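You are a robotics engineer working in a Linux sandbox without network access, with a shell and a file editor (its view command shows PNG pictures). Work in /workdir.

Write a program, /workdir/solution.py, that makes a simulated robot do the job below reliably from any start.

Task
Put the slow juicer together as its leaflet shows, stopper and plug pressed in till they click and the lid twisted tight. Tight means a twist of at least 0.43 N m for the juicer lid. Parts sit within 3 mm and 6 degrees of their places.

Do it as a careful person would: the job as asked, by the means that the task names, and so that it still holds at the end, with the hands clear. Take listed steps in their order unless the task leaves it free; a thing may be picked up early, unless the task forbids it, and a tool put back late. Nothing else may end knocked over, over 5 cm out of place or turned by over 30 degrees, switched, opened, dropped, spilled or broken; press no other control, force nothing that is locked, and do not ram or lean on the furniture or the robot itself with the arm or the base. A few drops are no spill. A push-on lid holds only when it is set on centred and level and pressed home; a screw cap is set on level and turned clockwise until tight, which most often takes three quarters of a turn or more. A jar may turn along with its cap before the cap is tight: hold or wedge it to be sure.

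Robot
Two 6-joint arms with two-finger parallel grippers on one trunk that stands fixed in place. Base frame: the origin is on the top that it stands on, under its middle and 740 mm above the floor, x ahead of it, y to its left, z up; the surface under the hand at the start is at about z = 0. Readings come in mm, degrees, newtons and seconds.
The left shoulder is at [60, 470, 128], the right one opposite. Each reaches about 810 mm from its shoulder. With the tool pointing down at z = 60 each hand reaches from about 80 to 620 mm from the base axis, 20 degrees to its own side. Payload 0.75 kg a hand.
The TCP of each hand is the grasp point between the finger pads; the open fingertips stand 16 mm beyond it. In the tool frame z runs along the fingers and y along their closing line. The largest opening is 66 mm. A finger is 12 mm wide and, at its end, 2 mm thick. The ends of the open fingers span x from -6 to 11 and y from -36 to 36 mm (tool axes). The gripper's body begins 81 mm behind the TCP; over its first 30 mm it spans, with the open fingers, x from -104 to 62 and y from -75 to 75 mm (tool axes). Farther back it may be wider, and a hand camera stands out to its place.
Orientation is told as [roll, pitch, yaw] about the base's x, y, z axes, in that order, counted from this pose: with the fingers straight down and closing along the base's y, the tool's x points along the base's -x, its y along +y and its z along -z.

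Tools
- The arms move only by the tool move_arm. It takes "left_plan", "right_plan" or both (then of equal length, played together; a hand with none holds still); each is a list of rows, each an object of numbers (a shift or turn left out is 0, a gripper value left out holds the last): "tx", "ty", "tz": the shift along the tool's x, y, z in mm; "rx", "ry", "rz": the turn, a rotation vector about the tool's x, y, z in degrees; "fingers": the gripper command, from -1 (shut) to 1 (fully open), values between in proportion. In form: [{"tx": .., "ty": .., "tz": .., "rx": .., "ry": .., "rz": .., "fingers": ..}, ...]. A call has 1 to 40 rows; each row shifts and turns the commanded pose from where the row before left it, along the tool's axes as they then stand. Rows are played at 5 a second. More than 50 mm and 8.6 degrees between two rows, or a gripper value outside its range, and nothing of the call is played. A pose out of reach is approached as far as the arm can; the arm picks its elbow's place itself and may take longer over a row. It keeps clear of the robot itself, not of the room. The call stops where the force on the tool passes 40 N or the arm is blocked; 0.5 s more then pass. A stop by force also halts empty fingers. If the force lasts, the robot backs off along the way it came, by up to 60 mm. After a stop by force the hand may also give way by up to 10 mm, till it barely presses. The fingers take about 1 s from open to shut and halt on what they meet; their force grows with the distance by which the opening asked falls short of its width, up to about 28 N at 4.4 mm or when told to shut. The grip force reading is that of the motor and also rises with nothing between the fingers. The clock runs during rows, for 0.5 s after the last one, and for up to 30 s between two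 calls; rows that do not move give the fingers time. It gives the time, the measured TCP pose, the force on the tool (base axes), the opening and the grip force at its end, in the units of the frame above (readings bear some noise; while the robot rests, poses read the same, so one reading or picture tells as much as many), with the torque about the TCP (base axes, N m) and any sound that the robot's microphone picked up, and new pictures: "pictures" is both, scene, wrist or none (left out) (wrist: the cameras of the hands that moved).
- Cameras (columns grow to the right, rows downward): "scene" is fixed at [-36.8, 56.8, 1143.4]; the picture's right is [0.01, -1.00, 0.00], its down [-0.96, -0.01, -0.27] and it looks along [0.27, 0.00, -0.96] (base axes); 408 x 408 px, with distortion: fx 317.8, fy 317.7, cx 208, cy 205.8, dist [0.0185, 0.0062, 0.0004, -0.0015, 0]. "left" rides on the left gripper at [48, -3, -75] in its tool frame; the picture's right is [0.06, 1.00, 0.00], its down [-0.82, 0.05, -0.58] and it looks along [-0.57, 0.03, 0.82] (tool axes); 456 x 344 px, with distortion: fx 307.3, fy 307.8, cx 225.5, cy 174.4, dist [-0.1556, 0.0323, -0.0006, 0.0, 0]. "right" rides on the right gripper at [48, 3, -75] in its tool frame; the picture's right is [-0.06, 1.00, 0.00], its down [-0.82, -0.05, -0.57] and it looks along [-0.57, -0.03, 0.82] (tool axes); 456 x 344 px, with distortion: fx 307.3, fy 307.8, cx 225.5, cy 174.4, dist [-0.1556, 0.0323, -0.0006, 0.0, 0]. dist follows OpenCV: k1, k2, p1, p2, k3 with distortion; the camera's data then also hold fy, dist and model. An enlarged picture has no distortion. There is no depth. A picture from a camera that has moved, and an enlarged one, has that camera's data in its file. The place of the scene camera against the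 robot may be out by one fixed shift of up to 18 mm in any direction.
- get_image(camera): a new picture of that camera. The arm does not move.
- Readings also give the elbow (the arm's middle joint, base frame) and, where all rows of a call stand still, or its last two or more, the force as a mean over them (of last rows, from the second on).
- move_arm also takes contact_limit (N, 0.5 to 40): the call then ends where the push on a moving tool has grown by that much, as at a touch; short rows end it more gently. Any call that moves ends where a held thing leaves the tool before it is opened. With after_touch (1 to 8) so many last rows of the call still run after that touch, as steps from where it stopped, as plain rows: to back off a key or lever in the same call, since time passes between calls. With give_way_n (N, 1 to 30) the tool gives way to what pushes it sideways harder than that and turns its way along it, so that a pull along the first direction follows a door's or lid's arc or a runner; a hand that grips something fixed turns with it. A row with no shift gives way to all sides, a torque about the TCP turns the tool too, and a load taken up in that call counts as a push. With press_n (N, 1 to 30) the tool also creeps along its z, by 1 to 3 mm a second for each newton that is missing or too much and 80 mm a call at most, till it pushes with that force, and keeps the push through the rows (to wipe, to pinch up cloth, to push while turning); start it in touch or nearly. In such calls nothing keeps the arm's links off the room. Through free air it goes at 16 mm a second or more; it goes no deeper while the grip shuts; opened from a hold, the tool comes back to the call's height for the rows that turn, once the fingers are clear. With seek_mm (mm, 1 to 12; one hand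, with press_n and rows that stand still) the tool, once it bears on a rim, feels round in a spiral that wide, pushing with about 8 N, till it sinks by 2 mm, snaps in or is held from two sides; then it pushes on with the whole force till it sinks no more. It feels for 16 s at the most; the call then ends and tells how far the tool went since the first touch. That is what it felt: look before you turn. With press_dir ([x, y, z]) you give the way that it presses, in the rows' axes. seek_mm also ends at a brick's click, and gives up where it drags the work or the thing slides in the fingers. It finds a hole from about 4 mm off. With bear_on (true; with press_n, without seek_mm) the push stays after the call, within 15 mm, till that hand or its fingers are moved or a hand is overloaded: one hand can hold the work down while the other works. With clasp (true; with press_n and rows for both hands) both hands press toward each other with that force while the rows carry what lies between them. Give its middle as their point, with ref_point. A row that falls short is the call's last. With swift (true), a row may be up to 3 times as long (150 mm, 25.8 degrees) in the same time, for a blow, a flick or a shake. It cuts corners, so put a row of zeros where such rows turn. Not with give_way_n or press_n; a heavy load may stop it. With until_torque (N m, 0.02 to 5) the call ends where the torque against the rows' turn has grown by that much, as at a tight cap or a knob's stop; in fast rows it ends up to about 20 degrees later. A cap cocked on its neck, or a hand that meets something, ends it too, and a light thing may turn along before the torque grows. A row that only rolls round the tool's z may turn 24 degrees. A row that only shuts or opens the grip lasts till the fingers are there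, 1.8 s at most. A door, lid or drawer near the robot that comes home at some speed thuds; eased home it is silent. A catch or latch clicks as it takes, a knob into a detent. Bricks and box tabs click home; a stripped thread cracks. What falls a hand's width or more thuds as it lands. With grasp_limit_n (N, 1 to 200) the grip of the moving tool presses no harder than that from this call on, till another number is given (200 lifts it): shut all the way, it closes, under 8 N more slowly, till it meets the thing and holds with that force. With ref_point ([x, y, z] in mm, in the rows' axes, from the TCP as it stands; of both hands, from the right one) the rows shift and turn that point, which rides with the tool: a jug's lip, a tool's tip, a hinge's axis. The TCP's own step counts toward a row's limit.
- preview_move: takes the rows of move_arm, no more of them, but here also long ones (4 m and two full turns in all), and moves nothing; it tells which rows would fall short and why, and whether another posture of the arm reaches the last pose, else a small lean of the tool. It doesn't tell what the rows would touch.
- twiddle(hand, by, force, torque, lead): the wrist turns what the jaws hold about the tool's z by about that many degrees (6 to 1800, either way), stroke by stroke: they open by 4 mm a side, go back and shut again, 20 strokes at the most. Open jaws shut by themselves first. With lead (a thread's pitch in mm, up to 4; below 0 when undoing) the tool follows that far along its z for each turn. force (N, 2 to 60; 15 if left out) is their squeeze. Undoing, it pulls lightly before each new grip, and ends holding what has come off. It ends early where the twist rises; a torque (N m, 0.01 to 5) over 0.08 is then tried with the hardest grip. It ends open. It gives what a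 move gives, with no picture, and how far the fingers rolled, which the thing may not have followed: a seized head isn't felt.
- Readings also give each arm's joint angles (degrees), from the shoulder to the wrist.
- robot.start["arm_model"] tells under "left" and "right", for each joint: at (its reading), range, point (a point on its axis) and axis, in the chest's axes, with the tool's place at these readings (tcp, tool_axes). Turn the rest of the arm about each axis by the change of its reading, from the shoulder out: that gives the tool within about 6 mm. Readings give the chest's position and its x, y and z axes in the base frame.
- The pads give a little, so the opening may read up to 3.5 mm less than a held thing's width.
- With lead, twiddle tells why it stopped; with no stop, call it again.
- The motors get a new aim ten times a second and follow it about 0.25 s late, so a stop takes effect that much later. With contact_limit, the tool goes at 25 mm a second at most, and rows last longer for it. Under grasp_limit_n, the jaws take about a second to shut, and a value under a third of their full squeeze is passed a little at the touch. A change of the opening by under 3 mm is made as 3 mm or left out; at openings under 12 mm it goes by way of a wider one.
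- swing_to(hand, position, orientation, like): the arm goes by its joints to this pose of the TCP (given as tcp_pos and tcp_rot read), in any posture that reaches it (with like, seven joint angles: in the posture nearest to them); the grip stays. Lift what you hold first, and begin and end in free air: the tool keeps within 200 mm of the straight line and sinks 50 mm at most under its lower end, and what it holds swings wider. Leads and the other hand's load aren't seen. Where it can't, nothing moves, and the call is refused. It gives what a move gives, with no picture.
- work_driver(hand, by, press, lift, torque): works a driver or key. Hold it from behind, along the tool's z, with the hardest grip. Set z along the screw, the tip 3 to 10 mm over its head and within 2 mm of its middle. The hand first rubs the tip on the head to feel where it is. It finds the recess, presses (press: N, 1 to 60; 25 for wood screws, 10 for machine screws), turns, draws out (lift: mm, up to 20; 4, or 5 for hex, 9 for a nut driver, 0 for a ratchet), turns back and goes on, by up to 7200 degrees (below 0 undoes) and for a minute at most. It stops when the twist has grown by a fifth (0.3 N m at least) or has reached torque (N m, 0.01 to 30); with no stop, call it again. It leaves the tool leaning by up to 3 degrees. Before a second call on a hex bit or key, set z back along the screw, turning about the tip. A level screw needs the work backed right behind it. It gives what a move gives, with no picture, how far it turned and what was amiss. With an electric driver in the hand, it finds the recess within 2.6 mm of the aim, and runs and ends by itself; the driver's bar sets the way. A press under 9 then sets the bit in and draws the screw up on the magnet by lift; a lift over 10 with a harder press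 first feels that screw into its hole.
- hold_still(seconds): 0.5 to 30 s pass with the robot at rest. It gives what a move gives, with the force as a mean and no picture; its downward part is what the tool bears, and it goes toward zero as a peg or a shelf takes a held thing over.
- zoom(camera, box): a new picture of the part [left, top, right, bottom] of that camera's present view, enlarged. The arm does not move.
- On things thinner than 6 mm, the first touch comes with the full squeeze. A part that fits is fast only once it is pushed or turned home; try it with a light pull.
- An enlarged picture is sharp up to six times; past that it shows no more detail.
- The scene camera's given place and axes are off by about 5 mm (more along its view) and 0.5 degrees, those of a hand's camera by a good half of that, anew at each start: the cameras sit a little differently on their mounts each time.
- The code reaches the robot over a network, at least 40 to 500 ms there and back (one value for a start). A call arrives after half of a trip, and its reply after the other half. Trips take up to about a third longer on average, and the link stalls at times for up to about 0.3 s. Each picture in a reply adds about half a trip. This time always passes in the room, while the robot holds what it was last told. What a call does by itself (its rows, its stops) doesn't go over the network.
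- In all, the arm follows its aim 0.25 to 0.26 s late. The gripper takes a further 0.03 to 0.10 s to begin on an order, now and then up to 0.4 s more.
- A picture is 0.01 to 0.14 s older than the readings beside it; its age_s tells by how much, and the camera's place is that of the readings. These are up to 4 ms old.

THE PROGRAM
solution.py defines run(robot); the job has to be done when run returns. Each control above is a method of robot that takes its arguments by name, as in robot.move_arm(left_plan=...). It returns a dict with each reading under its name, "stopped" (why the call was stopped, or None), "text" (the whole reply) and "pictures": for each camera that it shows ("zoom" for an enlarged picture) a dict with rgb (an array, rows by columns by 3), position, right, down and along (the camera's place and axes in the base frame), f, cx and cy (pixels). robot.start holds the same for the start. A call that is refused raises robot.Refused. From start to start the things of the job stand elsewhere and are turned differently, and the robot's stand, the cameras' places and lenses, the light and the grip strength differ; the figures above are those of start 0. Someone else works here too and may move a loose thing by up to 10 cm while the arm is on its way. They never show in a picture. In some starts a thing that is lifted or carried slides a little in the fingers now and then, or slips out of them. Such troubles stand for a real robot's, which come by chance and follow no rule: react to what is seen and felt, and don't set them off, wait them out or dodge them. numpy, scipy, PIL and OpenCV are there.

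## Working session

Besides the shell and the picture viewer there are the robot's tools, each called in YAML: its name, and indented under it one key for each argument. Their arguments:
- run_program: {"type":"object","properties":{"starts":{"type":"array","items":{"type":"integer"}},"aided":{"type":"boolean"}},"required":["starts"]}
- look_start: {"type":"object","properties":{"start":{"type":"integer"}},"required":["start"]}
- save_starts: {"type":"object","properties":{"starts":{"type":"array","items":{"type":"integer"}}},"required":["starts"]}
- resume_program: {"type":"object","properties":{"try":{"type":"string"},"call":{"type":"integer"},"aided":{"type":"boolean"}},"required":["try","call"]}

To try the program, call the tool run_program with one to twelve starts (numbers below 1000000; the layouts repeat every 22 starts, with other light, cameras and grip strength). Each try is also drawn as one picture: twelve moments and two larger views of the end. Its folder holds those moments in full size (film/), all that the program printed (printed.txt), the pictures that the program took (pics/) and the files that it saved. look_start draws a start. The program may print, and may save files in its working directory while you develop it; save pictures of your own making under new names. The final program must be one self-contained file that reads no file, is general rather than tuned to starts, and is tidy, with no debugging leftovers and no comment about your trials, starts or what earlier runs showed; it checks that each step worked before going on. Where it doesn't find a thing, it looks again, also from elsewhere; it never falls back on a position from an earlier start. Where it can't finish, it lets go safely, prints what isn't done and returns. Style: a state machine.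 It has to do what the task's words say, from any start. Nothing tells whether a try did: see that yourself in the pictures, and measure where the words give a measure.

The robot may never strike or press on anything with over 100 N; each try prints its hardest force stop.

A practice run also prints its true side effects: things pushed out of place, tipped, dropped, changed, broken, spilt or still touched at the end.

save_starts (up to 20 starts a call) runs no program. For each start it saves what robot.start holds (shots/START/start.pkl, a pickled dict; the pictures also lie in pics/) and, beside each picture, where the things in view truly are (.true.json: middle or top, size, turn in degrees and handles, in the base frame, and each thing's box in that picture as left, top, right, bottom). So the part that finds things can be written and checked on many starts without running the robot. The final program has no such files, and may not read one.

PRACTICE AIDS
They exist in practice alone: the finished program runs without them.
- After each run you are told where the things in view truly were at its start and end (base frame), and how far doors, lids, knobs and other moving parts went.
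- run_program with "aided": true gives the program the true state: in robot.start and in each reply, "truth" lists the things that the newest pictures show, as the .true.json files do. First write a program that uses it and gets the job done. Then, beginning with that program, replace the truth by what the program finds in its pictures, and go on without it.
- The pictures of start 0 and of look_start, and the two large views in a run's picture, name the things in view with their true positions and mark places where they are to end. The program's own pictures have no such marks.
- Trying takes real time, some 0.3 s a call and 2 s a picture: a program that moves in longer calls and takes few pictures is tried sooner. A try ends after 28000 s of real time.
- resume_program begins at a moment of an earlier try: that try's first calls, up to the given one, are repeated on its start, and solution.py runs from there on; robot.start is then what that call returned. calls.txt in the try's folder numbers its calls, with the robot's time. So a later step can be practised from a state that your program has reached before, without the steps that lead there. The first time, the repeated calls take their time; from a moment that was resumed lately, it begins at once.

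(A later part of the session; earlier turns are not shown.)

run_program:
  starts: [27,28,29,30,31,32,33,44]
  aided: true

```text
start 27: the program ran to its end; ended at 1486 s after 736 calls; force stops 4, the hardest at 45 N; side effects: none; picture: runs/039_start27/film.png
truly, at the start (base frame, mm): juicer base middle [285.0, -52.0, 69.0], turned -93.0 degrees; juice cup middle [261.0, -330.0, 35.0], turned -107.0 degrees; pulp cup middle [242.0, -459.0, 35.0], turned 1.0 degrees; foam sieve middle [75.0, -294.0, 12.0], turned 123.0 degrees; juicer drum middle [460.0, 116.0, 25.0], turned -84.0 degrees; shaft seal middle [445.0, -127.0, 5.0], turned -67.0 degrees; wiper cage middle [387.0, -355.0, 28.0], turned -90.0 degrees; juice strainer middle [525.0, -365.0, 33.0], turned 171.0 degrees; juicer auger middle [353.0, -486.0, 35.0], turned 125.0 degrees; feed hopper middle [455.0, -229.0, 18.0], turned -95.0 degrees; food pusher middle [104.0, 128.0, 40.0], turned -88.0 degrees; drip stopper middle [120.0, -31.0, 11.0], turned 37.0 degrees; pulp plug middle [83.0, -102.0, 11.0], turned -142.0 degrees; juicer lid middle [235.0, 268.0, 46.0], turned -169.0 degrees; puzzle slider middle [325.0, 480.0, 14.0], turned -90.0 degrees; locking bone middle [235.0, 480.0, 11.0], turned -90.0 degrees
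truly, at the end (base frame, mm): juicer base middle [285.0, -51.0, 69.0], turned -93.0 degrees; juice cup middle [290.0, 81.0, 47.0], turned -50.0 degrees; pulp cup middle [280.0, -183.0, 47.0], turned 59.0 degrees; foam sieve middle [291.0, 81.0, 80.0], turned 146.0 degrees; juicer drum middle [285.0, -52.0, 130.0], turned -94.0 degrees; feed hopper middle [285.0, -52.0, 243.0], turned -69.0 degrees; food pusher middle [284.0, -52.0, 234.0], turned -135.0 degrees; drip stopper middle [290.0, 26.0, 130.0], turned 95.0 degrees; pulp plug middle [279.0, -131.0, 130.0], turned -147.0 degrees; juicer lid middle [285.0, -52.0, 191.0], turned -8.0 degrees; puzzle board middle [310.0, 810.0, 33.0], turned -90.0 degrees; feeder leaflet middle [429.0, -950.0, 133.0], turned -90.0 degrees; feeder cover middle [150.0, -715.0, 15.0], turned -90.0 degrees; nectar basin middle [150.0, -950.0, 34.0], turned -90.0 degrees; hiding cup middle [465.0, 840.0, 21.0], turned -90.0 degrees; hiding cup middle [465.0, 920.0, 21.0], turned -90.0 degrees
verify: the drum is 0.7 mm beside and 0.3 mm above its place, tilted by 5 degrees
push_seal: the seal doesn't go down the shaft
push_seal: the seal doesn't go down the shaft

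start 28: the program ran to its end; ended at 1473 s after 695 calls; force stops 0; side effects: none; picture: runs/039_start28/film.png
truly, at the start (base frame, mm): juicer base middle [308.0, -78.0, 69.0], turned -95.0 degrees; juice cup middle [243.0, -341.0, 35.0], turned -164.0 degrees; pulp cup middle [266.0, -469.0, 35.0], turned -45.0 degrees; foam sieve middle [73.0, -282.0, 12.0], turned 161.0 degrees; juicer drum middle [452.0, 251.0, 25.0], turned -89.0 degrees; shaft seal middle [168.0, 23.0, 5.0], turned 114.0 degrees; wiper cage middle [380.0, -338.0, 28.0], turned -90.0 degrees; juice strainer middle [582.0, -396.0, 33.0], turned 74.0 degrees; juicer auger middle [456.0, -447.0, 35.0], turned 132.0 degrees; feed hopper middle [463.0, -217.0, 18.0], turned -88.0 degrees; food pusher middle [461.0, -81.0, 40.0], turned -88.0 degrees; drip stopper middle [115.0, -6.0, 11.0], turned 151.0 degrees; pulp plug middle [77.0, -107.0, 11.0], turned 120.0 degrees; juicer lid middle [231.0, 205.0, 46.0], turned 80.0 degrees; puzzle slider middle [325.0, 480.0, 14.0], turned -90.0 degrees; locking bone middle [235.0, 480.0, 11.0], turned -90.0 degrees
truly, at the end (base frame, mm): juicer base middle [308.0, -78.0, 69.0], turned -95.0 degrees; juice cup middle [319.0, 53.0, 47.0], turned -108.0 degrees; pulp cup middle [297.0, -210.0, 47.0], turned -3.0 degrees; foam sieve middle [319.0, 53.0, 80.0], turned 165.0 degrees; juicer drum middle [308.0, -78.0, 130.0], turned -96.0 degrees; feed hopper middle [307.0, -79.0, 243.0], turned -60.0 degrees; food pusher middle [307.0, -79.0, 234.0], turned -153.0 degrees; drip stopper middle [316.0, -1.0, 130.0], turned 179.0 degrees; pulp plug middle [300.0, -157.0, 130.0], turned 117.0 degrees; juicer lid middle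 [308.0, -78.0, 191.0], turned -122.0 degrees; puzzle board middle [310.0, 810.0, 33.0], turned -90.0 degrees; feeder leaflet middle [429.0, -950.0, 133.0], turned -90.0 degrees; feeder cover middle [150.0, -715.0, 15.0], turned -90.0 degrees; nectar basin middle [150.0, -950.0, 34.0], turned -90.0 degrees; locking bone middle [235.0, 565.0, 11.0], turned -90.0 degrees; wheel knob middle [465.0, 660.0, 11.0], turned -90.0 degrees
carry: the left arm stopped in row 10 (left hand): the held thing left the tool; the commanded pose is now the measured one

start 29: the program ran to its end; ended at 1262 s after 550 calls; force stops 0; side effects: none; picture: runs/039_start29/film.png
truly, at the start (base frame, mm): juicer base middle [348.0, -46.0, 69.0], turned -87.0 degrees; juice cup middle [297.0, -338.0, 35.0], turned -91.0 degrees; pulp cup middle [313.0, -457.0, 35.0], turned -117.0 degrees; foam sieve middle [108.0, -203.0, 12.0], turned 71.0 degrees; juicer drum middle [515.0, 170.0, 25.0], turned -87.0 degrees; shaft seal middle [128.0, 64.0, 5.0], turned -92.0 degrees; wiper cage middle [478.0, -370.0, 28.0], turned -91.0 degrees; juice strainer middle [521.0, -48.0, 33.0], turned 21.0 degrees; juicer auger middle [618.0, -402.0, 35.0], turned 68.0 degrees; feed hopper middle [515.0, -206.0, 18.0], turned -76.0 degrees; food pusher middle [203.0, 36.0, 40.0], turned 2.0 degrees; drip stopper middle [231.0, -187.0, 11.0], turned -174.0 degrees; pulp plug middle [226.0, 107.0, 11.0], turned -62.0 degrees; juicer lid middle [343.0, 314.0, 46.0], turned 128.0 degrees; puzzle slider middle [375.0, 480.0, 14.0], turned -90.0 degrees; puzzle slider middle [375.0, 565.0, 14.0], turned -90.0 degrees
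truly, at the end (base frame, mm): juicer base middle [348.0, -46.0, 69.0], turned -87.0 degrees; juice cup middle [340.0, 85.0, 47.0], turned -74.0 degrees; pulp cup middle [356.0, -177.0, 47.0], turned -68.0 degrees; foam sieve middle [340.0, 85.0, 80.0], turned 35.0 degrees; juicer drum middle [348.0, -47.0, 130.0], turned -87.0 degrees; shaft seal middle [353.0, -36.0, 121.0], turned -23.0 degrees; wiper cage middle [478.0, -370.0, 28.0], turned -91.0 degrees; juice strainer middle [521.0, -48.0, 33.0], turned 21.0 degrees; juicer auger middle [618.0, -402.0, 35.0], turned 68.0 degrees; feed hopper middle [515.0, -206.0, 18.0], turned -76.0 degrees; food pusher middle [203.0, 36.0, 40.0], turned 2.0 degrees; drip stopper middle [344.0, 31.0, 130.0], turned 162.0 degrees; pulp plug middle [352.0, -126.0, 130.0], turned 168.0 degrees; juicer lid middle [343.0, 314.0, 46.0], turned 128.0 degrees; puzzle board middle [360.0, 810.0, 33.0], turned -90.0 degrees; feeder cover middle [200.0, -715.0, 15.0], turned -90.0 degrees
verify: the seal doesn't show in its place
inspect: the seal is not where it seemed to be
verify: the seal doesn't show in its place
inspect: the seal is not where it seemed to be
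approach: the seal is not where it was
inspect: the seal is not where it seemed to be
inspect: the seal is not where it seemed to be
approach: the seal is not where it was
choose: no arm can take the seal
Not done: the seal is not in its place.
Not done: the cage is not in its place.
Not done: the strainer is not in its place.
Not done: the auger is not in its place.
Not done: the lid is not in its place.
Not done: the hopper is not in its place.
Not done: the pusher is not in its place.

start 30: the program ran to its end; ended at 1179 s after 693 calls; force stops 0; side effects: none; picture: runs/039_start30/film.png
truly, at the start (base frame, mm): juicer base middle [320.0, -70.0, 69.0], turned -90.0 degrees; juice cup middle [228.0, -385.0, 35.0], turned 12.0 degrees; pulp cup middle [264.0, -513.0, 35.0], turned 75.0 degrees; foam sieve middle [161.0, -211.0, 12.0], turned -107.0 degrees; juicer drum middle [475.0, 190.0, 25.0], turned -90.0 degrees; shaft seal middle [156.0, -124.0, 5.0], turned -175.0 degrees; wiper cage middle [354.0, -339.0, 28.0], turned -94.0 degrees; juice strainer middle [571.0, -400.0, 33.0], turned -117.0 degrees; juicer auger middle [404.0, -457.0, 35.0], turned 69.0 degrees; feed hopper middle [467.0, -40.0, 18.0], turned -77.0 degrees; food pusher middle [183.0, 13.0, 40.0], turned 69.0 degrees; drip stopper middle [212.0, -76.0, 11.0], turned 16.0 degrees; pulp plug middle [127.0, -343.0, 11.0], turned -26.0 degrees; juicer lid middle [136.0, 165.0, 46.0], turned -91.0 degrees; puzzle slider middle [325.0, 480.0, 14.0], turned -90.0 degrees; puzzle wheel middle [445.0, 535.0, 11.0], turned -90.0 degrees
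truly, at the end (base frame, mm): juicer base middle [320.0, -70.0, 69.0], turned -90.0 degrees; juice cup middle [320.0, 61.0, 47.0], turned 70.0 degrees; pulp cup middle [320.0, -203.0, 47.0], turned 135.0 degrees; foam sieve middle [320.0, 61.0, 80.0], turned -74.0 degrees; juicer drum middle [320.0, -70.0, 130.0], turned -91.0 degrees; feed hopper middle [320.0, -70.0, 243.0], turned -61.0 degrees; food pusher middle [319.0, -70.0, 234.0], turned 69.0 degrees; drip stopper middle [322.0, 8.0, 130.0], turned -76.0 degrees; pulp plug middle [318.0, -149.0, 130.0], turned 2.0 degrees; juicer lid middle [320.0, -70.0, 191.0], turned -155.0 degrees; puzzle board middle [310.0, 810.0, 33.0], turned -90.0 degrees; feeder leaflet middle [429.0, -950.0, 133.0], turned -90.0 degrees; feeder cover middle [150.0, -715.0, 15.0], turned -90.0 degrees; nectar basin middle [150.0, -950.0, 34.0], turned -90.0 degrees; wheel knob middle [465.0, 660.0, 11.0], turned -90.0 degrees; locking bone middle [235.0, 565.0, 11.0], turned -90.0 degrees

start 31: the program ran to its end; ended at 1211 s after 649 calls; force stops 0; side effects: none; picture: runs/039_start31/film.png
truly, at the start (base frame, mm): juicer base middle [361.0, -65.0, 69.0], turned -90.0 degrees; juice cup middle [267.0, -417.0, 35.0], turned -94.0 degrees; pulp cup middle [516.0, -340.0, 35.0], turned -160.0 degrees; foam sieve middle [217.0, -182.0, 12.0], turned 110.0 degrees; juicer drum middle [521.0, 203.0, 25.0], turned -90.0 degrees; shaft seal middle [228.0, -43.0, 5.0], turned -127.0 degrees; wiper cage middle [490.0, -500.0, 28.0], turned -118.0 degrees; juice strainer middle [649.0, -372.0, 33.0], turned 163.0 degrees; juicer auger middle [290.0, -329.0, 35.0], turned -88.0 degrees; feed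 hopper middle [514.0, -227.0, 18.0], turned -92.0 degrees; food pusher middle [307.0, 162.0, 40.0], turned -153.0 degrees; drip stopper middle [155.0, 61.0, 11.0], turned -20.0 degrees; pulp plug middle [245.0, 94.0, 11.0], turned 128.0 degrees; juicer lid middle [357.0, 317.0, 46.0], turned 116.0 degrees; juicer leaflet middle [684.0, -70.0, 133.0], turned -90.0 degrees
truly, at the end (base frame, mm): juicer base middle [361.0, -65.0, 69.0], turned -90.0 degrees; juice cup middle [360.0, 68.0, 47.0], turned -64.0 degrees; pulp cup middle [362.0, -197.0, 47.0], turned -127.0 degrees; foam sieve middle [361.0, 68.0, 80.0], turned 164.0 degrees; juicer drum middle [361.0, -66.0, 130.0], turned -91.0 degrees; feed hopper middle [361.0, -66.0, 243.0], turned -107.0 degrees; food pusher middle [361.0, -65.0, 234.0], turned -168.0 degrees; drip stopper middle [362.0, 12.0, 130.0], turned -7.0 degrees; pulp plug middle [360.0, -145.0, 130.0], turned -174.0 degrees; juicer lid middle [361.0, -66.0, 191.0], turned -114.0 degrees; feeder cover middle [200.0, -715.0, 15.0], turned -90.0 degrees; nectar basin middle [200.0, -950.0, 34.0], turned -90.0 degrees; feeder leaflet middle [479.0, -950.0, 133.0], turned -90.0 degrees

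start 32: the program ran to its end; ended at 1233 s after 681 calls; force stops 0; side effects: none; picture: runs/039_start32/film.png
truly, at the start (base frame, mm): juicer base middle [320.0, -70.0, 69.0], turned -90.0 degrees; juice cup middle [262.0, -336.0, 35.0], turned -96.0 degrees; pulp cup middle [296.0, -445.0, 35.0], turned -127.0 degrees; foam sieve middle [184.0, -242.0, 12.0], turned -86.0 degrees; juicer drum middle [469.0, 189.0, 25.0], turned -90.0 degrees; shaft seal middle [98.0, -147.0, 5.0], turned 30.0 degrees; wiper cage middle [70.0, -268.0, 28.0], turned 88.0 degrees; juice strainer middle [417.0, -321.0, 33.0], turned 172.0 degrees; juicer auger middle [457.0, -475.0, 35.0], turned -162.0 degrees; feed hopper middle [466.0, -193.0, 18.0], turned -95.0 degrees; food pusher middle [122.0, -26.0, 40.0], turned -135.0 degrees; drip stopper middle [215.0, 110.0, 11.0], turned 7.0 degrees; pulp plug middle [176.0, -121.0, 11.0], turned 43.0 degrees; juicer lid middle [241.0, 258.0, 46.0], turned -98.0 degrees; puzzle slider middle [325.0, 480.0, 14.0], turned -90.0 degrees; locking bone middle [235.0, 480.0, 11.0], turned -90.0 degrees
truly, at the end (base frame, mm): juicer base middle [320.0, -70.0, 69.0], turned -90.0 degrees; juice cup middle [320.0, 62.0, 47.0], turned -36.0 degrees; pulp cup middle [319.0, -203.0, 47.0], turned -84.0 degrees; foam sieve middle [320.0, 62.0, 80.0], turned -31.0 degrees; juicer drum middle [320.0, -70.0, 130.0], turned -91.0 degrees; feed hopper middle [320.0, -70.0, 243.0], turned -81.0 degrees; food pusher middle [319.0, -70.0, 234.0], turned -149.0 degrees; drip stopper middle [322.0, 8.0, 130.0], turned -114.0 degrees; pulp plug middle [318.0, -149.0, 130.0], turned 71.0 degrees; juicer lid middle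 [320.0, -70.0, 191.0], turned 169.0 degrees; feeder leaflet middle [429.0, -950.0, 133.0], turned -90.0 degrees; feeder cover middle [150.0, -715.0, 15.0], turned -90.0 degrees; nectar basin middle [150.0, -950.0, 34.0], turned -90.0 degrees; feeder flower middle [120.0, -1100.0, 5.0], turned -56.0 degrees
approach: the drum is not where it was

start 33: the program ran to its end; ended at 1353 s after 760 calls; force stops 2, the hardest at 45 N; side effects: none; picture: runs/039_start33/film.png
truly, at the start (base frame, mm): juicer base middle [316.0, -68.0, 69.0], turned -88.0 degrees; juice cup middle [201.0, -364.0, 35.0], turned -13.0 degrees; pulp cup middle [205.0, -494.0, 35.0], turned -75.0 degrees; foam sieve middle [139.0, -177.0, 12.0], turned 162.0 degrees; juicer drum middle [475.0, 190.0, 25.0], turned -90.0 degrees; shaft seal middle [146.0, -57.0, 5.0], turned -68.0 degrees; wiper cage middle [386.0, -331.0, 28.0], turned -106.0 degrees; juice strainer middle [650.0, -369.0, 33.0], turned 115.0 degrees; juicer auger middle [389.0, -454.0, 35.0], turned 111.0 degrees; feed hopper middle [475.0, -200.0, 18.0], turned -90.0 degrees; food pusher middle [142.0, 31.0, 40.0], turned 45.0 degrees; drip stopper middle [471.0, -40.0, 11.0], turned -68.0 degrees; pulp plug middle [284.0, -353.0, 11.0], turned -167.0 degrees; juicer lid middle [149.0, 243.0, 46.0], turned 113.0 degrees; puzzle slider middle [325.0, 480.0, 14.0], turned -90.0 degrees; locking bone middle [235.0, 480.0, 11.0], turned -90.0 degrees
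truly, at the end (base frame, mm): juicer base middle [316.0, -68.0, 69.0], turned -88.0 degrees; juice cup middle [311.0, 66.0, 47.0], turned 47.0 degrees; pulp cup middle [321.0, -200.0, 47.0], turned -42.0 degrees; foam sieve middle [311.0, 66.0, 80.0], turned -148.0 degrees; juicer drum middle [316.0, -68.0, 130.0], turned -89.0 degrees; feed hopper middle [316.0, -68.0, 243.0], turned -58.0 degrees; food pusher middle [316.0, -67.0, 234.0], turned 1.0 degrees; drip stopper middle [315.0, 10.0, 130.0], turned -83.0 degrees; pulp plug middle [317.0, -147.0, 130.0], turned -107.0 degrees; juicer lid middle [316.0, -68.0, 191.0], turned -62.0 degrees; puzzle board middle [310.0, 810.0, 33.0], turned -90.0 degrees; feeder leaflet middle [429.0, -950.0, 133.0], turned -90.0 degrees; feeder cover middle [150.0, -715.0, 15.0], turned -90.0 degrees; nectar basin middle [150.0, -950.0, 34.0], turned -90.0 degrees; wheel knob middle [465.0, 660.0, 11.0], turned -90.0 degrees; locking bone middle [235.0, 565.0, 11.0], turned -90.0 degrees
push_seal: the seal doesn't go down the shaft

start 44: the program ran to its end; ended at 1607 s after 964 calls; force stops 0; side effects: none; picture: runs/039_start44/film.png
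truly, at the start (base frame, mm): juicer base middle [320.0, -70.0, 69.0], turned -90.0 degrees; juice cup middle [201.0, -329.0, 35.0], turned 66.0 degrees; pulp cup middle [373.0, -517.0, 35.0], turned -116.0 degrees; foam sieve middle [182.0, 53.0, 12.0], turned 157.0 degrees; juicer drum middle [475.0, 190.0, 25.0], turned -90.0 degrees; shaft seal middle [165.0, -175.0, 5.0], turned 178.0 degrees; wiper cage middle [381.0, -342.0, 28.0], turned -76.0 degrees; juice strainer middle [469.0, -19.0, 33.0], turned -74.0 degrees; juicer auger middle [530.0, -404.0, 35.0], turned 69.0 degrees; feed hopper middle [469.0, -199.0, 18.0], turned -90.0 degrees; food pusher middle [142.0, -114.0, 40.0], turned 36.0 degrees; drip stopper middle [136.0, 168.0, 11.0], turned 76.0 degrees; pulp plug middle [163.0, -227.0, 11.0], turned 69.0 degrees; juicer lid middle [327.0, 261.0, 46.0], turned -6.0 degrees; puzzle slider middle [325.0, 480.0, 14.0], turned -90.0 degrees; puzzle wheel middle [445.0, 535.0, 11.0], turned -90.0 degrees
truly, at the end (base frame, mm): juicer base middle [320.0, -71.0, 69.0], turned -90.0 degrees; juice cup middle [318.0, 60.0, 47.0], turned 118.0 degrees; pulp cup middle [320.0, -203.0, 47.0], turned -57.0 degrees; foam sieve middle [319.0, 60.0, 80.0], turned 138.0 degrees; juicer drum middle [320.0, -71.0, 130.0], turned -91.0 degrees; feed hopper middle [320.0, -71.0, 243.0], turned -60.0 degrees; food pusher middle [320.0, -70.0, 234.0], turned 21.0 degrees; drip stopper middle [321.0, 7.0, 130.0], turned 61.0 degrees; pulp plug middle [318.0, -150.0, 130.0], turned 76.0 degrees; juicer lid middle [320.0, -71.0, 191.0], turned 144.0 degrees; puzzle board middle [310.0, 810.0, 33.0], turned -90.0 degrees; feeder leaflet middle [429.0, -950.0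, 133.0], turned -90.0 degrees; feeder cover middle [150.0, -715.0, 15.0], turned -90.0 degrees; nectar basin middle [150.0, -950.0, 34.0], turned -90.0 degrees; locking bone middle [235.0, 565.0, 11.0], turned -90.0 degrees; puzzle slider middle [325.0, 565.0, 14.0], turned -90.0 degrees
approach: the drum is not where it was
verify: the drum is 1.3 mm beside and 4.7 mm above its place, tilted by 4 degrees
verify: the drum is 2.9 mm beside and 6.4 mm above its place, tilted by 4 degrees
verify: the sieve is 5.7 mm beside and -0.6 mm above its place, tilted by 0 degrees
verify: the sieve doesn't show in its place
verify: the pusher is 4.1 mm beside and 2.0 mm above its place, tilted by 0 degrees
```

```bash
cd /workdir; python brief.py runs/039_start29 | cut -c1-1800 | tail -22
```

```text
##### runs/039_start29
 > survey call 0 find False missing [] > calibrate call 11 off [-6.4 9.6] yaw -1.4 [-0.5 0.4 -0.2 5.5 -0.5 1.8 -1.2 0.3 -0.5 0.1 -0.5 -0.3 -3.0 0.0 -0.2 -0.2 -0.1 0.1] [-0.2 0.1 -0.5 3.6 -0.8 -0.1 -19.7 1.4 -3.0 0.2 0.0 -0.1 -0.6 0.3 9.6 0.2 -0.1 -0.1] > survey call 56
== pulp cup right lean 0 cost 0.0   call 64 t 216 l l g h h d l
== juice cup right lean 20 cost 1.4   call 98 t 273 l l g h h d l
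== sieve right lean 20 cost 1.7   call 123 t 314 l l g H(0.88 2.8 0.7 0.2 -1.0 0.2 -5.4 e[-1, 2, 0] t1) h d l
== drum left lean 10 cost 0.8   call 154 t 363 l l g H(0.71 -0.2 1.0 -0.4 -0.1 -0.3 3.8 e[2, -2, 4] t1) H(0.60 -0.0 0.0 0.2 -0.1 0.0 -0.0 e[0, -1, 3] t1) d l
== stopper left lean 30 cost 3.2   call 200 t 438 l l g h h s0.74 d p10:12.7 p14:12.5 l > click call 232 G(1.0 -1.2 2.4) p10:25.1 p14:25.1 [248] snap p18:24.2 l
== plug right lean 10 cost 3.0   call 253 t 524 l l g h h s0.81 d p10:9.5 p14:9.5 l > click call 292 [306] snap g l
== sieve left lean 0 cost 0.3  TOUCHUP call 310 t 626 l
== seal right lean 10 cost 1.8   call 313 t 643 l l g h h d p10:19.9 p13:19.6 L(FAILED0.49 e[-1, -2, 6] t5.3/28) TROUBLE verify the seal doesn't show in its place > recover call 358 > survey call 360 seal 0.40 at [222.9 106.8] z12.0 tilt 90 T[349.0 -44.0] z124 tilt 28 yaw -52 > inspect call 370 inspect seal 3 0.21 ('[230.8 75.6] z13.2', 99) T[349.0 -44.0] z124 tilt 28 yaw -52 6s TROUBLE inspect the seal is not where it seemed to be > recover call 378 > survey call 379 find True missing ['seal'] > search call 388 L(FAILED0.44 e[3, 3, 3] t15.6/28) L(0.60 e[0, 0, 7] t27.1/28)
== seal right lean 30 cost 3.9   call 391 t 816 L(0.78 e[0, 0, 7] t27.3/28) > push_seal call 393 G(0.1 -0.5 2.4) p12:25.0 G(0.3 -0.5 19.5) p12:26.0 p16:25.8 MOVED[423](seal [1, 2, 1] t46) p20:24.8 MOVED[424](seal [3, 6, -2] t90) p23:8.8 p25:0.7 MOVED[427](seal [0, 0, -13] t90) L(FAILED0.23 e[-4, -9, 3] t1.9/90) TROUBLE verify the seal doesn't show in its place > recover call 430 > survey call 432 seal 0.38 at [117.1 -229.7] z12.0 tilt 90 T[353.0 -36.0] z105 tilt 90 yaw -23 > inspect call 440 inspect seal 3 0.22 ('[118.6 -189.9] z11.3', 95) T[353.0 -36.0] z105 tilt 90 yaw -23 4s TROUBLE inspect the seal is not where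 it seemed to be > recover call 446 > survey call 447 find True missing ['seal'] > search call 457 L(0.60 e[0, 0, 11] t12.6/90)
== seal right lean 10 cost 2.5   call 461 t 968 L(FAILED0.24 e[-1, -3, 11] t13.3/90) TROUBLE approach the seal is not where it was > recover call 463 > survey call 465 seal 0.35 at [117.5 -168.3] z12.0 tilt 90 T[353.0 -36.0] z105 tilt 90 yaw -23 > inspect call 474 inspect seal 3 0.21 ('[119.3 -139.6] z8.1', 95) T[353.0 -36.0] z105 tilt 90 yaw -23 4s TROUBLE inspect the seal is not where it seemed to be > recover call 481 > survey call 482 find True missing ['seal'] > search call 491 L(FAILED0.46 e[-2, -2, 14] t2.6/90) L(FAILED0.39 e[-10, -14, 30] t13.9/90) L(FAILED0.38 e[-9, -12, 27] t13.0/90) L(FAILED0.30 e[-5, -10, -4] t13.2/90) L(FAILED0.18 e[2, -9, 23] t5.7/90) L(FAILED0.33 e[3, -14, 8] t19.4/90) seal 0.46 at [217.0 -101.6] z12.0 tilt 90 T[353.0 -36.0] z105 tilt 90 yaw -23 > inspect call 497 inspect seal 3 0.20 ('[211.4 -113.2] z15.6', 93) T[353.0 -36.0] z105 tilt 90 yaw -23 6s TROUBLE inspect the seal is not where it seemed to be > recover call 505 > survey call 506 find True missing ['seal'] > search call 516 L(0.53 e[-1, -2, 13] t7.7/90)
== seal right lean 10 cost 1.7   call 520 t 1144 L(FAILED0.37 e[-1, -4, 14] t6.1/90) TROUBLE approach the seal is not where it was > recover call 522 > survey call 524 find True missing ['seal'] > search call 533 L(FAILED0.36 e[-4, -8, 13] t11.5/90) L(FAILED0.43 e[-9, -13, 27] t18.0/90) L(FAILED0.38 e[-10, -15, 31] t13.6/90) L(FAILED0.50 e[-5, -9, -8] t13.8/90) L(FAILED0.22 e[1, -14, 9] t8.1/90) L(FAILED0.25 e[3, -15, 14] t9.8/90) seal 0.54 at [268.4 86.9] z24.0 tilt 90 T[353.0 -36.0] z105 tilt 90 yaw -23 > inspect call 540 inspect seal 3 0.28 ('[232.8 68.7] z5.6', 96) T[353.0 -36.0] z105 tilt 90 yaw -23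 6s TROUBLE choose no arm can take the seal > give_up call 548
END t 1262 calls 550 |base T[348 -46] z0 |pulp cup T[356 -177] z12 |juice cup T[340 85] z12 |sieve T[340 85] z68 |drum T[348 -47] z105 |stopper T[344 31] z119 |plug T[352 -126] z119 |seal T[353 -36] z105 tilt 90 |cage T[478 -370] z0 |strainer T[521 -48] z0 |auger T[618 -402] z0 |lid T[343 314] z0 |hopper T[515 -206] z0 |pusher T[203 36] z0 |
```

```bash
cd /workdir; grep -n "== seal" -A32 runs/039_start29/log.txt | cut -c1-230 | head -60; ls runs/039_start29 | grep seal | head -30
```

```text
79:== seal right lean 10 cost 1.8   call 313 t 643 real 603
80-  look seal  sup 0.89 seen 0.78 col 0.67 [-0.5 0.1 0.4] at [127.5 65.3] z0.4 tilt 0.3 T[128.0 64.0] z0 tilt 0 yaw -92
81-  look seal  sup 0.82 seen 0.74 col 0.65 [0.4 0.3 -0.5] at [127.8 65.5] z-0.1 tilt 0.3 T[128.0 64.0] z0 tilt 0 yaw -92
82-   [329] come_down [0.1 0.3 -1.0] P -5/1.5 -4/1.4 -3/-0.8 -5/5.4 -3/1.4 -2/-1.0
83-  hold sup 0.72 seen 0.64 k 0.81 n 1 [0.0 -0.7 -0.6 -0.9 -2.9 -1.4] open 20.5 tilt 2.5 at [128.3 63.2] z25.4 T[128.0 62.0] z25 tilt 0 yaw -92
84-  hold sup 0.68 seen 0.65 k 0.81 n 1 [0.3 -0.0 -0.7 0.8 -0.8 1.1] open 20.5 tilt 0.7 at [347.3 -47.7] z155.5 T[348.0 -47.0] z153 tilt 3 yaw -60
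85-   [350] come_down  0.6 foot [0.2 0.8 0.6] tilt 0.7 [4.0 7.0 9.3] 23.5 P -5/10.8 -4/5.7 -4/1.7 -4/-0.3 -4/9.5 -3/5.8 -2/2.4 -0/0.6
86-   [352] press 10 tips [0.3 1.0 19.9] elbow 66 [2.6 5.0 10.8] 22.5
87-   [353] press 13 tips [0.4 1.0 19.6] elbow 66 [3.5 7.1 18.6] 22.5
88-  look seal FAILED sup 0.49 seen 0.69 col 0.45 [0.4 0.0 9.9] at [348.4 -45.6] z129.9 tilt 5.3 T[349.0 -44.0] z124 tilt 28 yaw -52
89- TROUBLE verify the seal doesn't show in its place
90- > recover call 358 t 726 real 695
91- > survey call 360 t 731 real 697
92-  find True missing [] 
93-    seal 0.40 at [222.9 106.8] z12.0 tilt 90 T[349.0 -44.0] z124 tilt 28 yaw -52
94- > inspect call 370 t 744 real 714
95-  inspect seal 3 0.21 ('[230.8 75.6] z13.2', 99) T[349.0 -44.0] z124 tilt 28 yaw -52 6s
96- TROUBLE inspect the seal is not where it seemed to be
97- > recover call 378 t 780 real 740
98- > survey call 379 t 788 real 744
99-  find True missing ['seal']
100- > search call 388 t 799 real 760
101-  look seal FAILED sup 0.44 seen 0.47 col 0.50 [3.1 3.8 17.3] at [351.6 -41.1] z127.3 tilt 15.6 T[349.0 -44.0] z124 tilt 28 yaw -52
102-  look seal  sup 0.60 seen 0.63 col 0.54 [0.3 -0.0 -3.7] at [349.2 -44.2] z130.8 tilt 27.1 T[349.0 -44.0] z124 tilt 28 yaw -52
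103:== seal right lean 30 cost 3.9   call 391 t 816 real 769
104-  look seal  sup 0.78 seen 0.65 col 0.56 [-0.4 -0.2 0.6] at [348.8 -44.4] z131.4 tilt 27.3 T[349.0 -44.0] z124 tilt 28 yaw -52
105- > push_seal call 393 t 819 real 772
106-   [409] come_down [0.1 -0.5 2.4] P -25/5.3 -25/0.8 -24/0.9 -24/-0.1 -23/7.9 -21/5.9 -19/5.4 -15/4.0 -9/2.9 -8/2.8 -5/2.5 -4/2.4
107-   [410] press 12 tips [0.2 -0.2 25.0] elbow 59 [2.4 4.1 16.8] 20.2
108-   [420] come_down [0.3 -0.5 19.5] P 9/19.5
109-   [421] press 12 tips [0.5 -0.2 26.0] elbow 57 [-10.3 -17.1 11.2] 17.7
110-   [422] press 16 tips [0.7 0.1 25.8] elbow 57 [-12.4 -22.1 10.7] 17.7
111-    [423] MOVED seal [349.0 -44.0 135.0] [350.0 -42.0 136.0] 46
112-   [423] press 20 tips [1.0 1.4 24.8] elbow 59 [-12.7 -21.1 14.1] 17.0
113-    [424] MOVED seal [350.0 -42.0 136.0] [353.0 -36.0 134.0] 90
114-   [424] press 23 tips [1.1 4.8 8.8] elbow 61 [0.0 0.8 22.8] 21.2
115-   [425] press 25 tips [1.0 4.4 0.7] elbow 63 [1.9 5.2 29.6] 20.2
116-    [427] MOVED seal [353.0 -36.0 134.0] [353.0 -36.0 121.0] 90
117-  look seal FAILED sup 0.23 seen 0.49 col 0.32 [1.1 0.8 -1.7] at [349.2 -45.1] z108.3 tilt 1.9 T[353.0 -36.0] z105 tilt 90 yaw -23
118- TROUBLE verify the seal doesn't show in its place
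119- > recover call 430 t 885 real 885
120- > survey call 432 t 890 real 888
121-  find True missing [] 
122-    seal 0.38 at [117.1 -229.7] z12.0 tilt 90 T[353.0 -36.0] z105 tilt 90 yaw -23
123- > inspect call 440 t 899 real 902
124-  inspect seal 3 0.22 ('[118.6 -189.9] z11.3', 95) T[353.0 -36.0] z105 tilt 90 yaw -23 4s
125- TROUBLE inspect the seal is not where it seemed to be
126- > recover call 446 t 927 real 926
127- > survey call 447 t 932 real 929
128-  find True missing ['seal']
129- > search call 457 t 948 real 948
130-  look seal  sup 0.60 seen 0.45 col 0.41 [4.7 10.6 5.7] at [352.8 -36.5] z115.7 tilt 12.6 T[353.0 -36.0] z105 tilt 90 yaw -23
131:== seal right lean 10 cost 2.5   call 461 t 968 real 960
132-  look seal FAILED sup 0.24 seen 0.59 col 0.35 [-0.7 -2.1 0.3] at [351.8 -38.6] z116.1 tilt 13.3 T[353.0 -36.0] z105 tilt 90 yaw -23
133- TROUBLE approach the seal is not where it was
134- > recover call 463 t 976 real 966
135- > survey call 465 t 981 real 968
136-  find True missing [] 
137-    seal 0.35 at [117.5 -168.3] z12.0 tilt 90 T[353.0 -36.0] z105 tilt 90 yaw -23
138- > inspect call 474 t 991 real 983
d038_seal_look.jpg
d039_seal_look.jpg
d040_seal_hold.jpg
d041_seal_hold.jpg
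d042_seal_look.jpg
d044_seal_inspect.jpg
d045_seal_inspect.jpg
d046_seal_inspect.jpg
d048_seal_look.jpg
d049_seal_look.jpg
d050_seal_look.jpg
d051_seal_look.jpg
d053_seal_inspect.jpg
d054_seal_inspect.jpg
d055_seal_inspect.jpg
d057_seal_look.jpg
d058_seal_look.jpg
d060_seal_inspect.jpg
d061_seal_inspect.jpg
d062_seal_inspect.jpg
d064_seal_look.jpg
d065_seal_look.jpg
d066_seal_look.jpg
d067_seal_look.jpg
d068_seal_look.jpg
d069_seal_look.jpg
d071_seal_inspect.jpg
d072_seal_inspect.jpg
d073_seal_inspect.jpg
d075_seal_look.jpg
```

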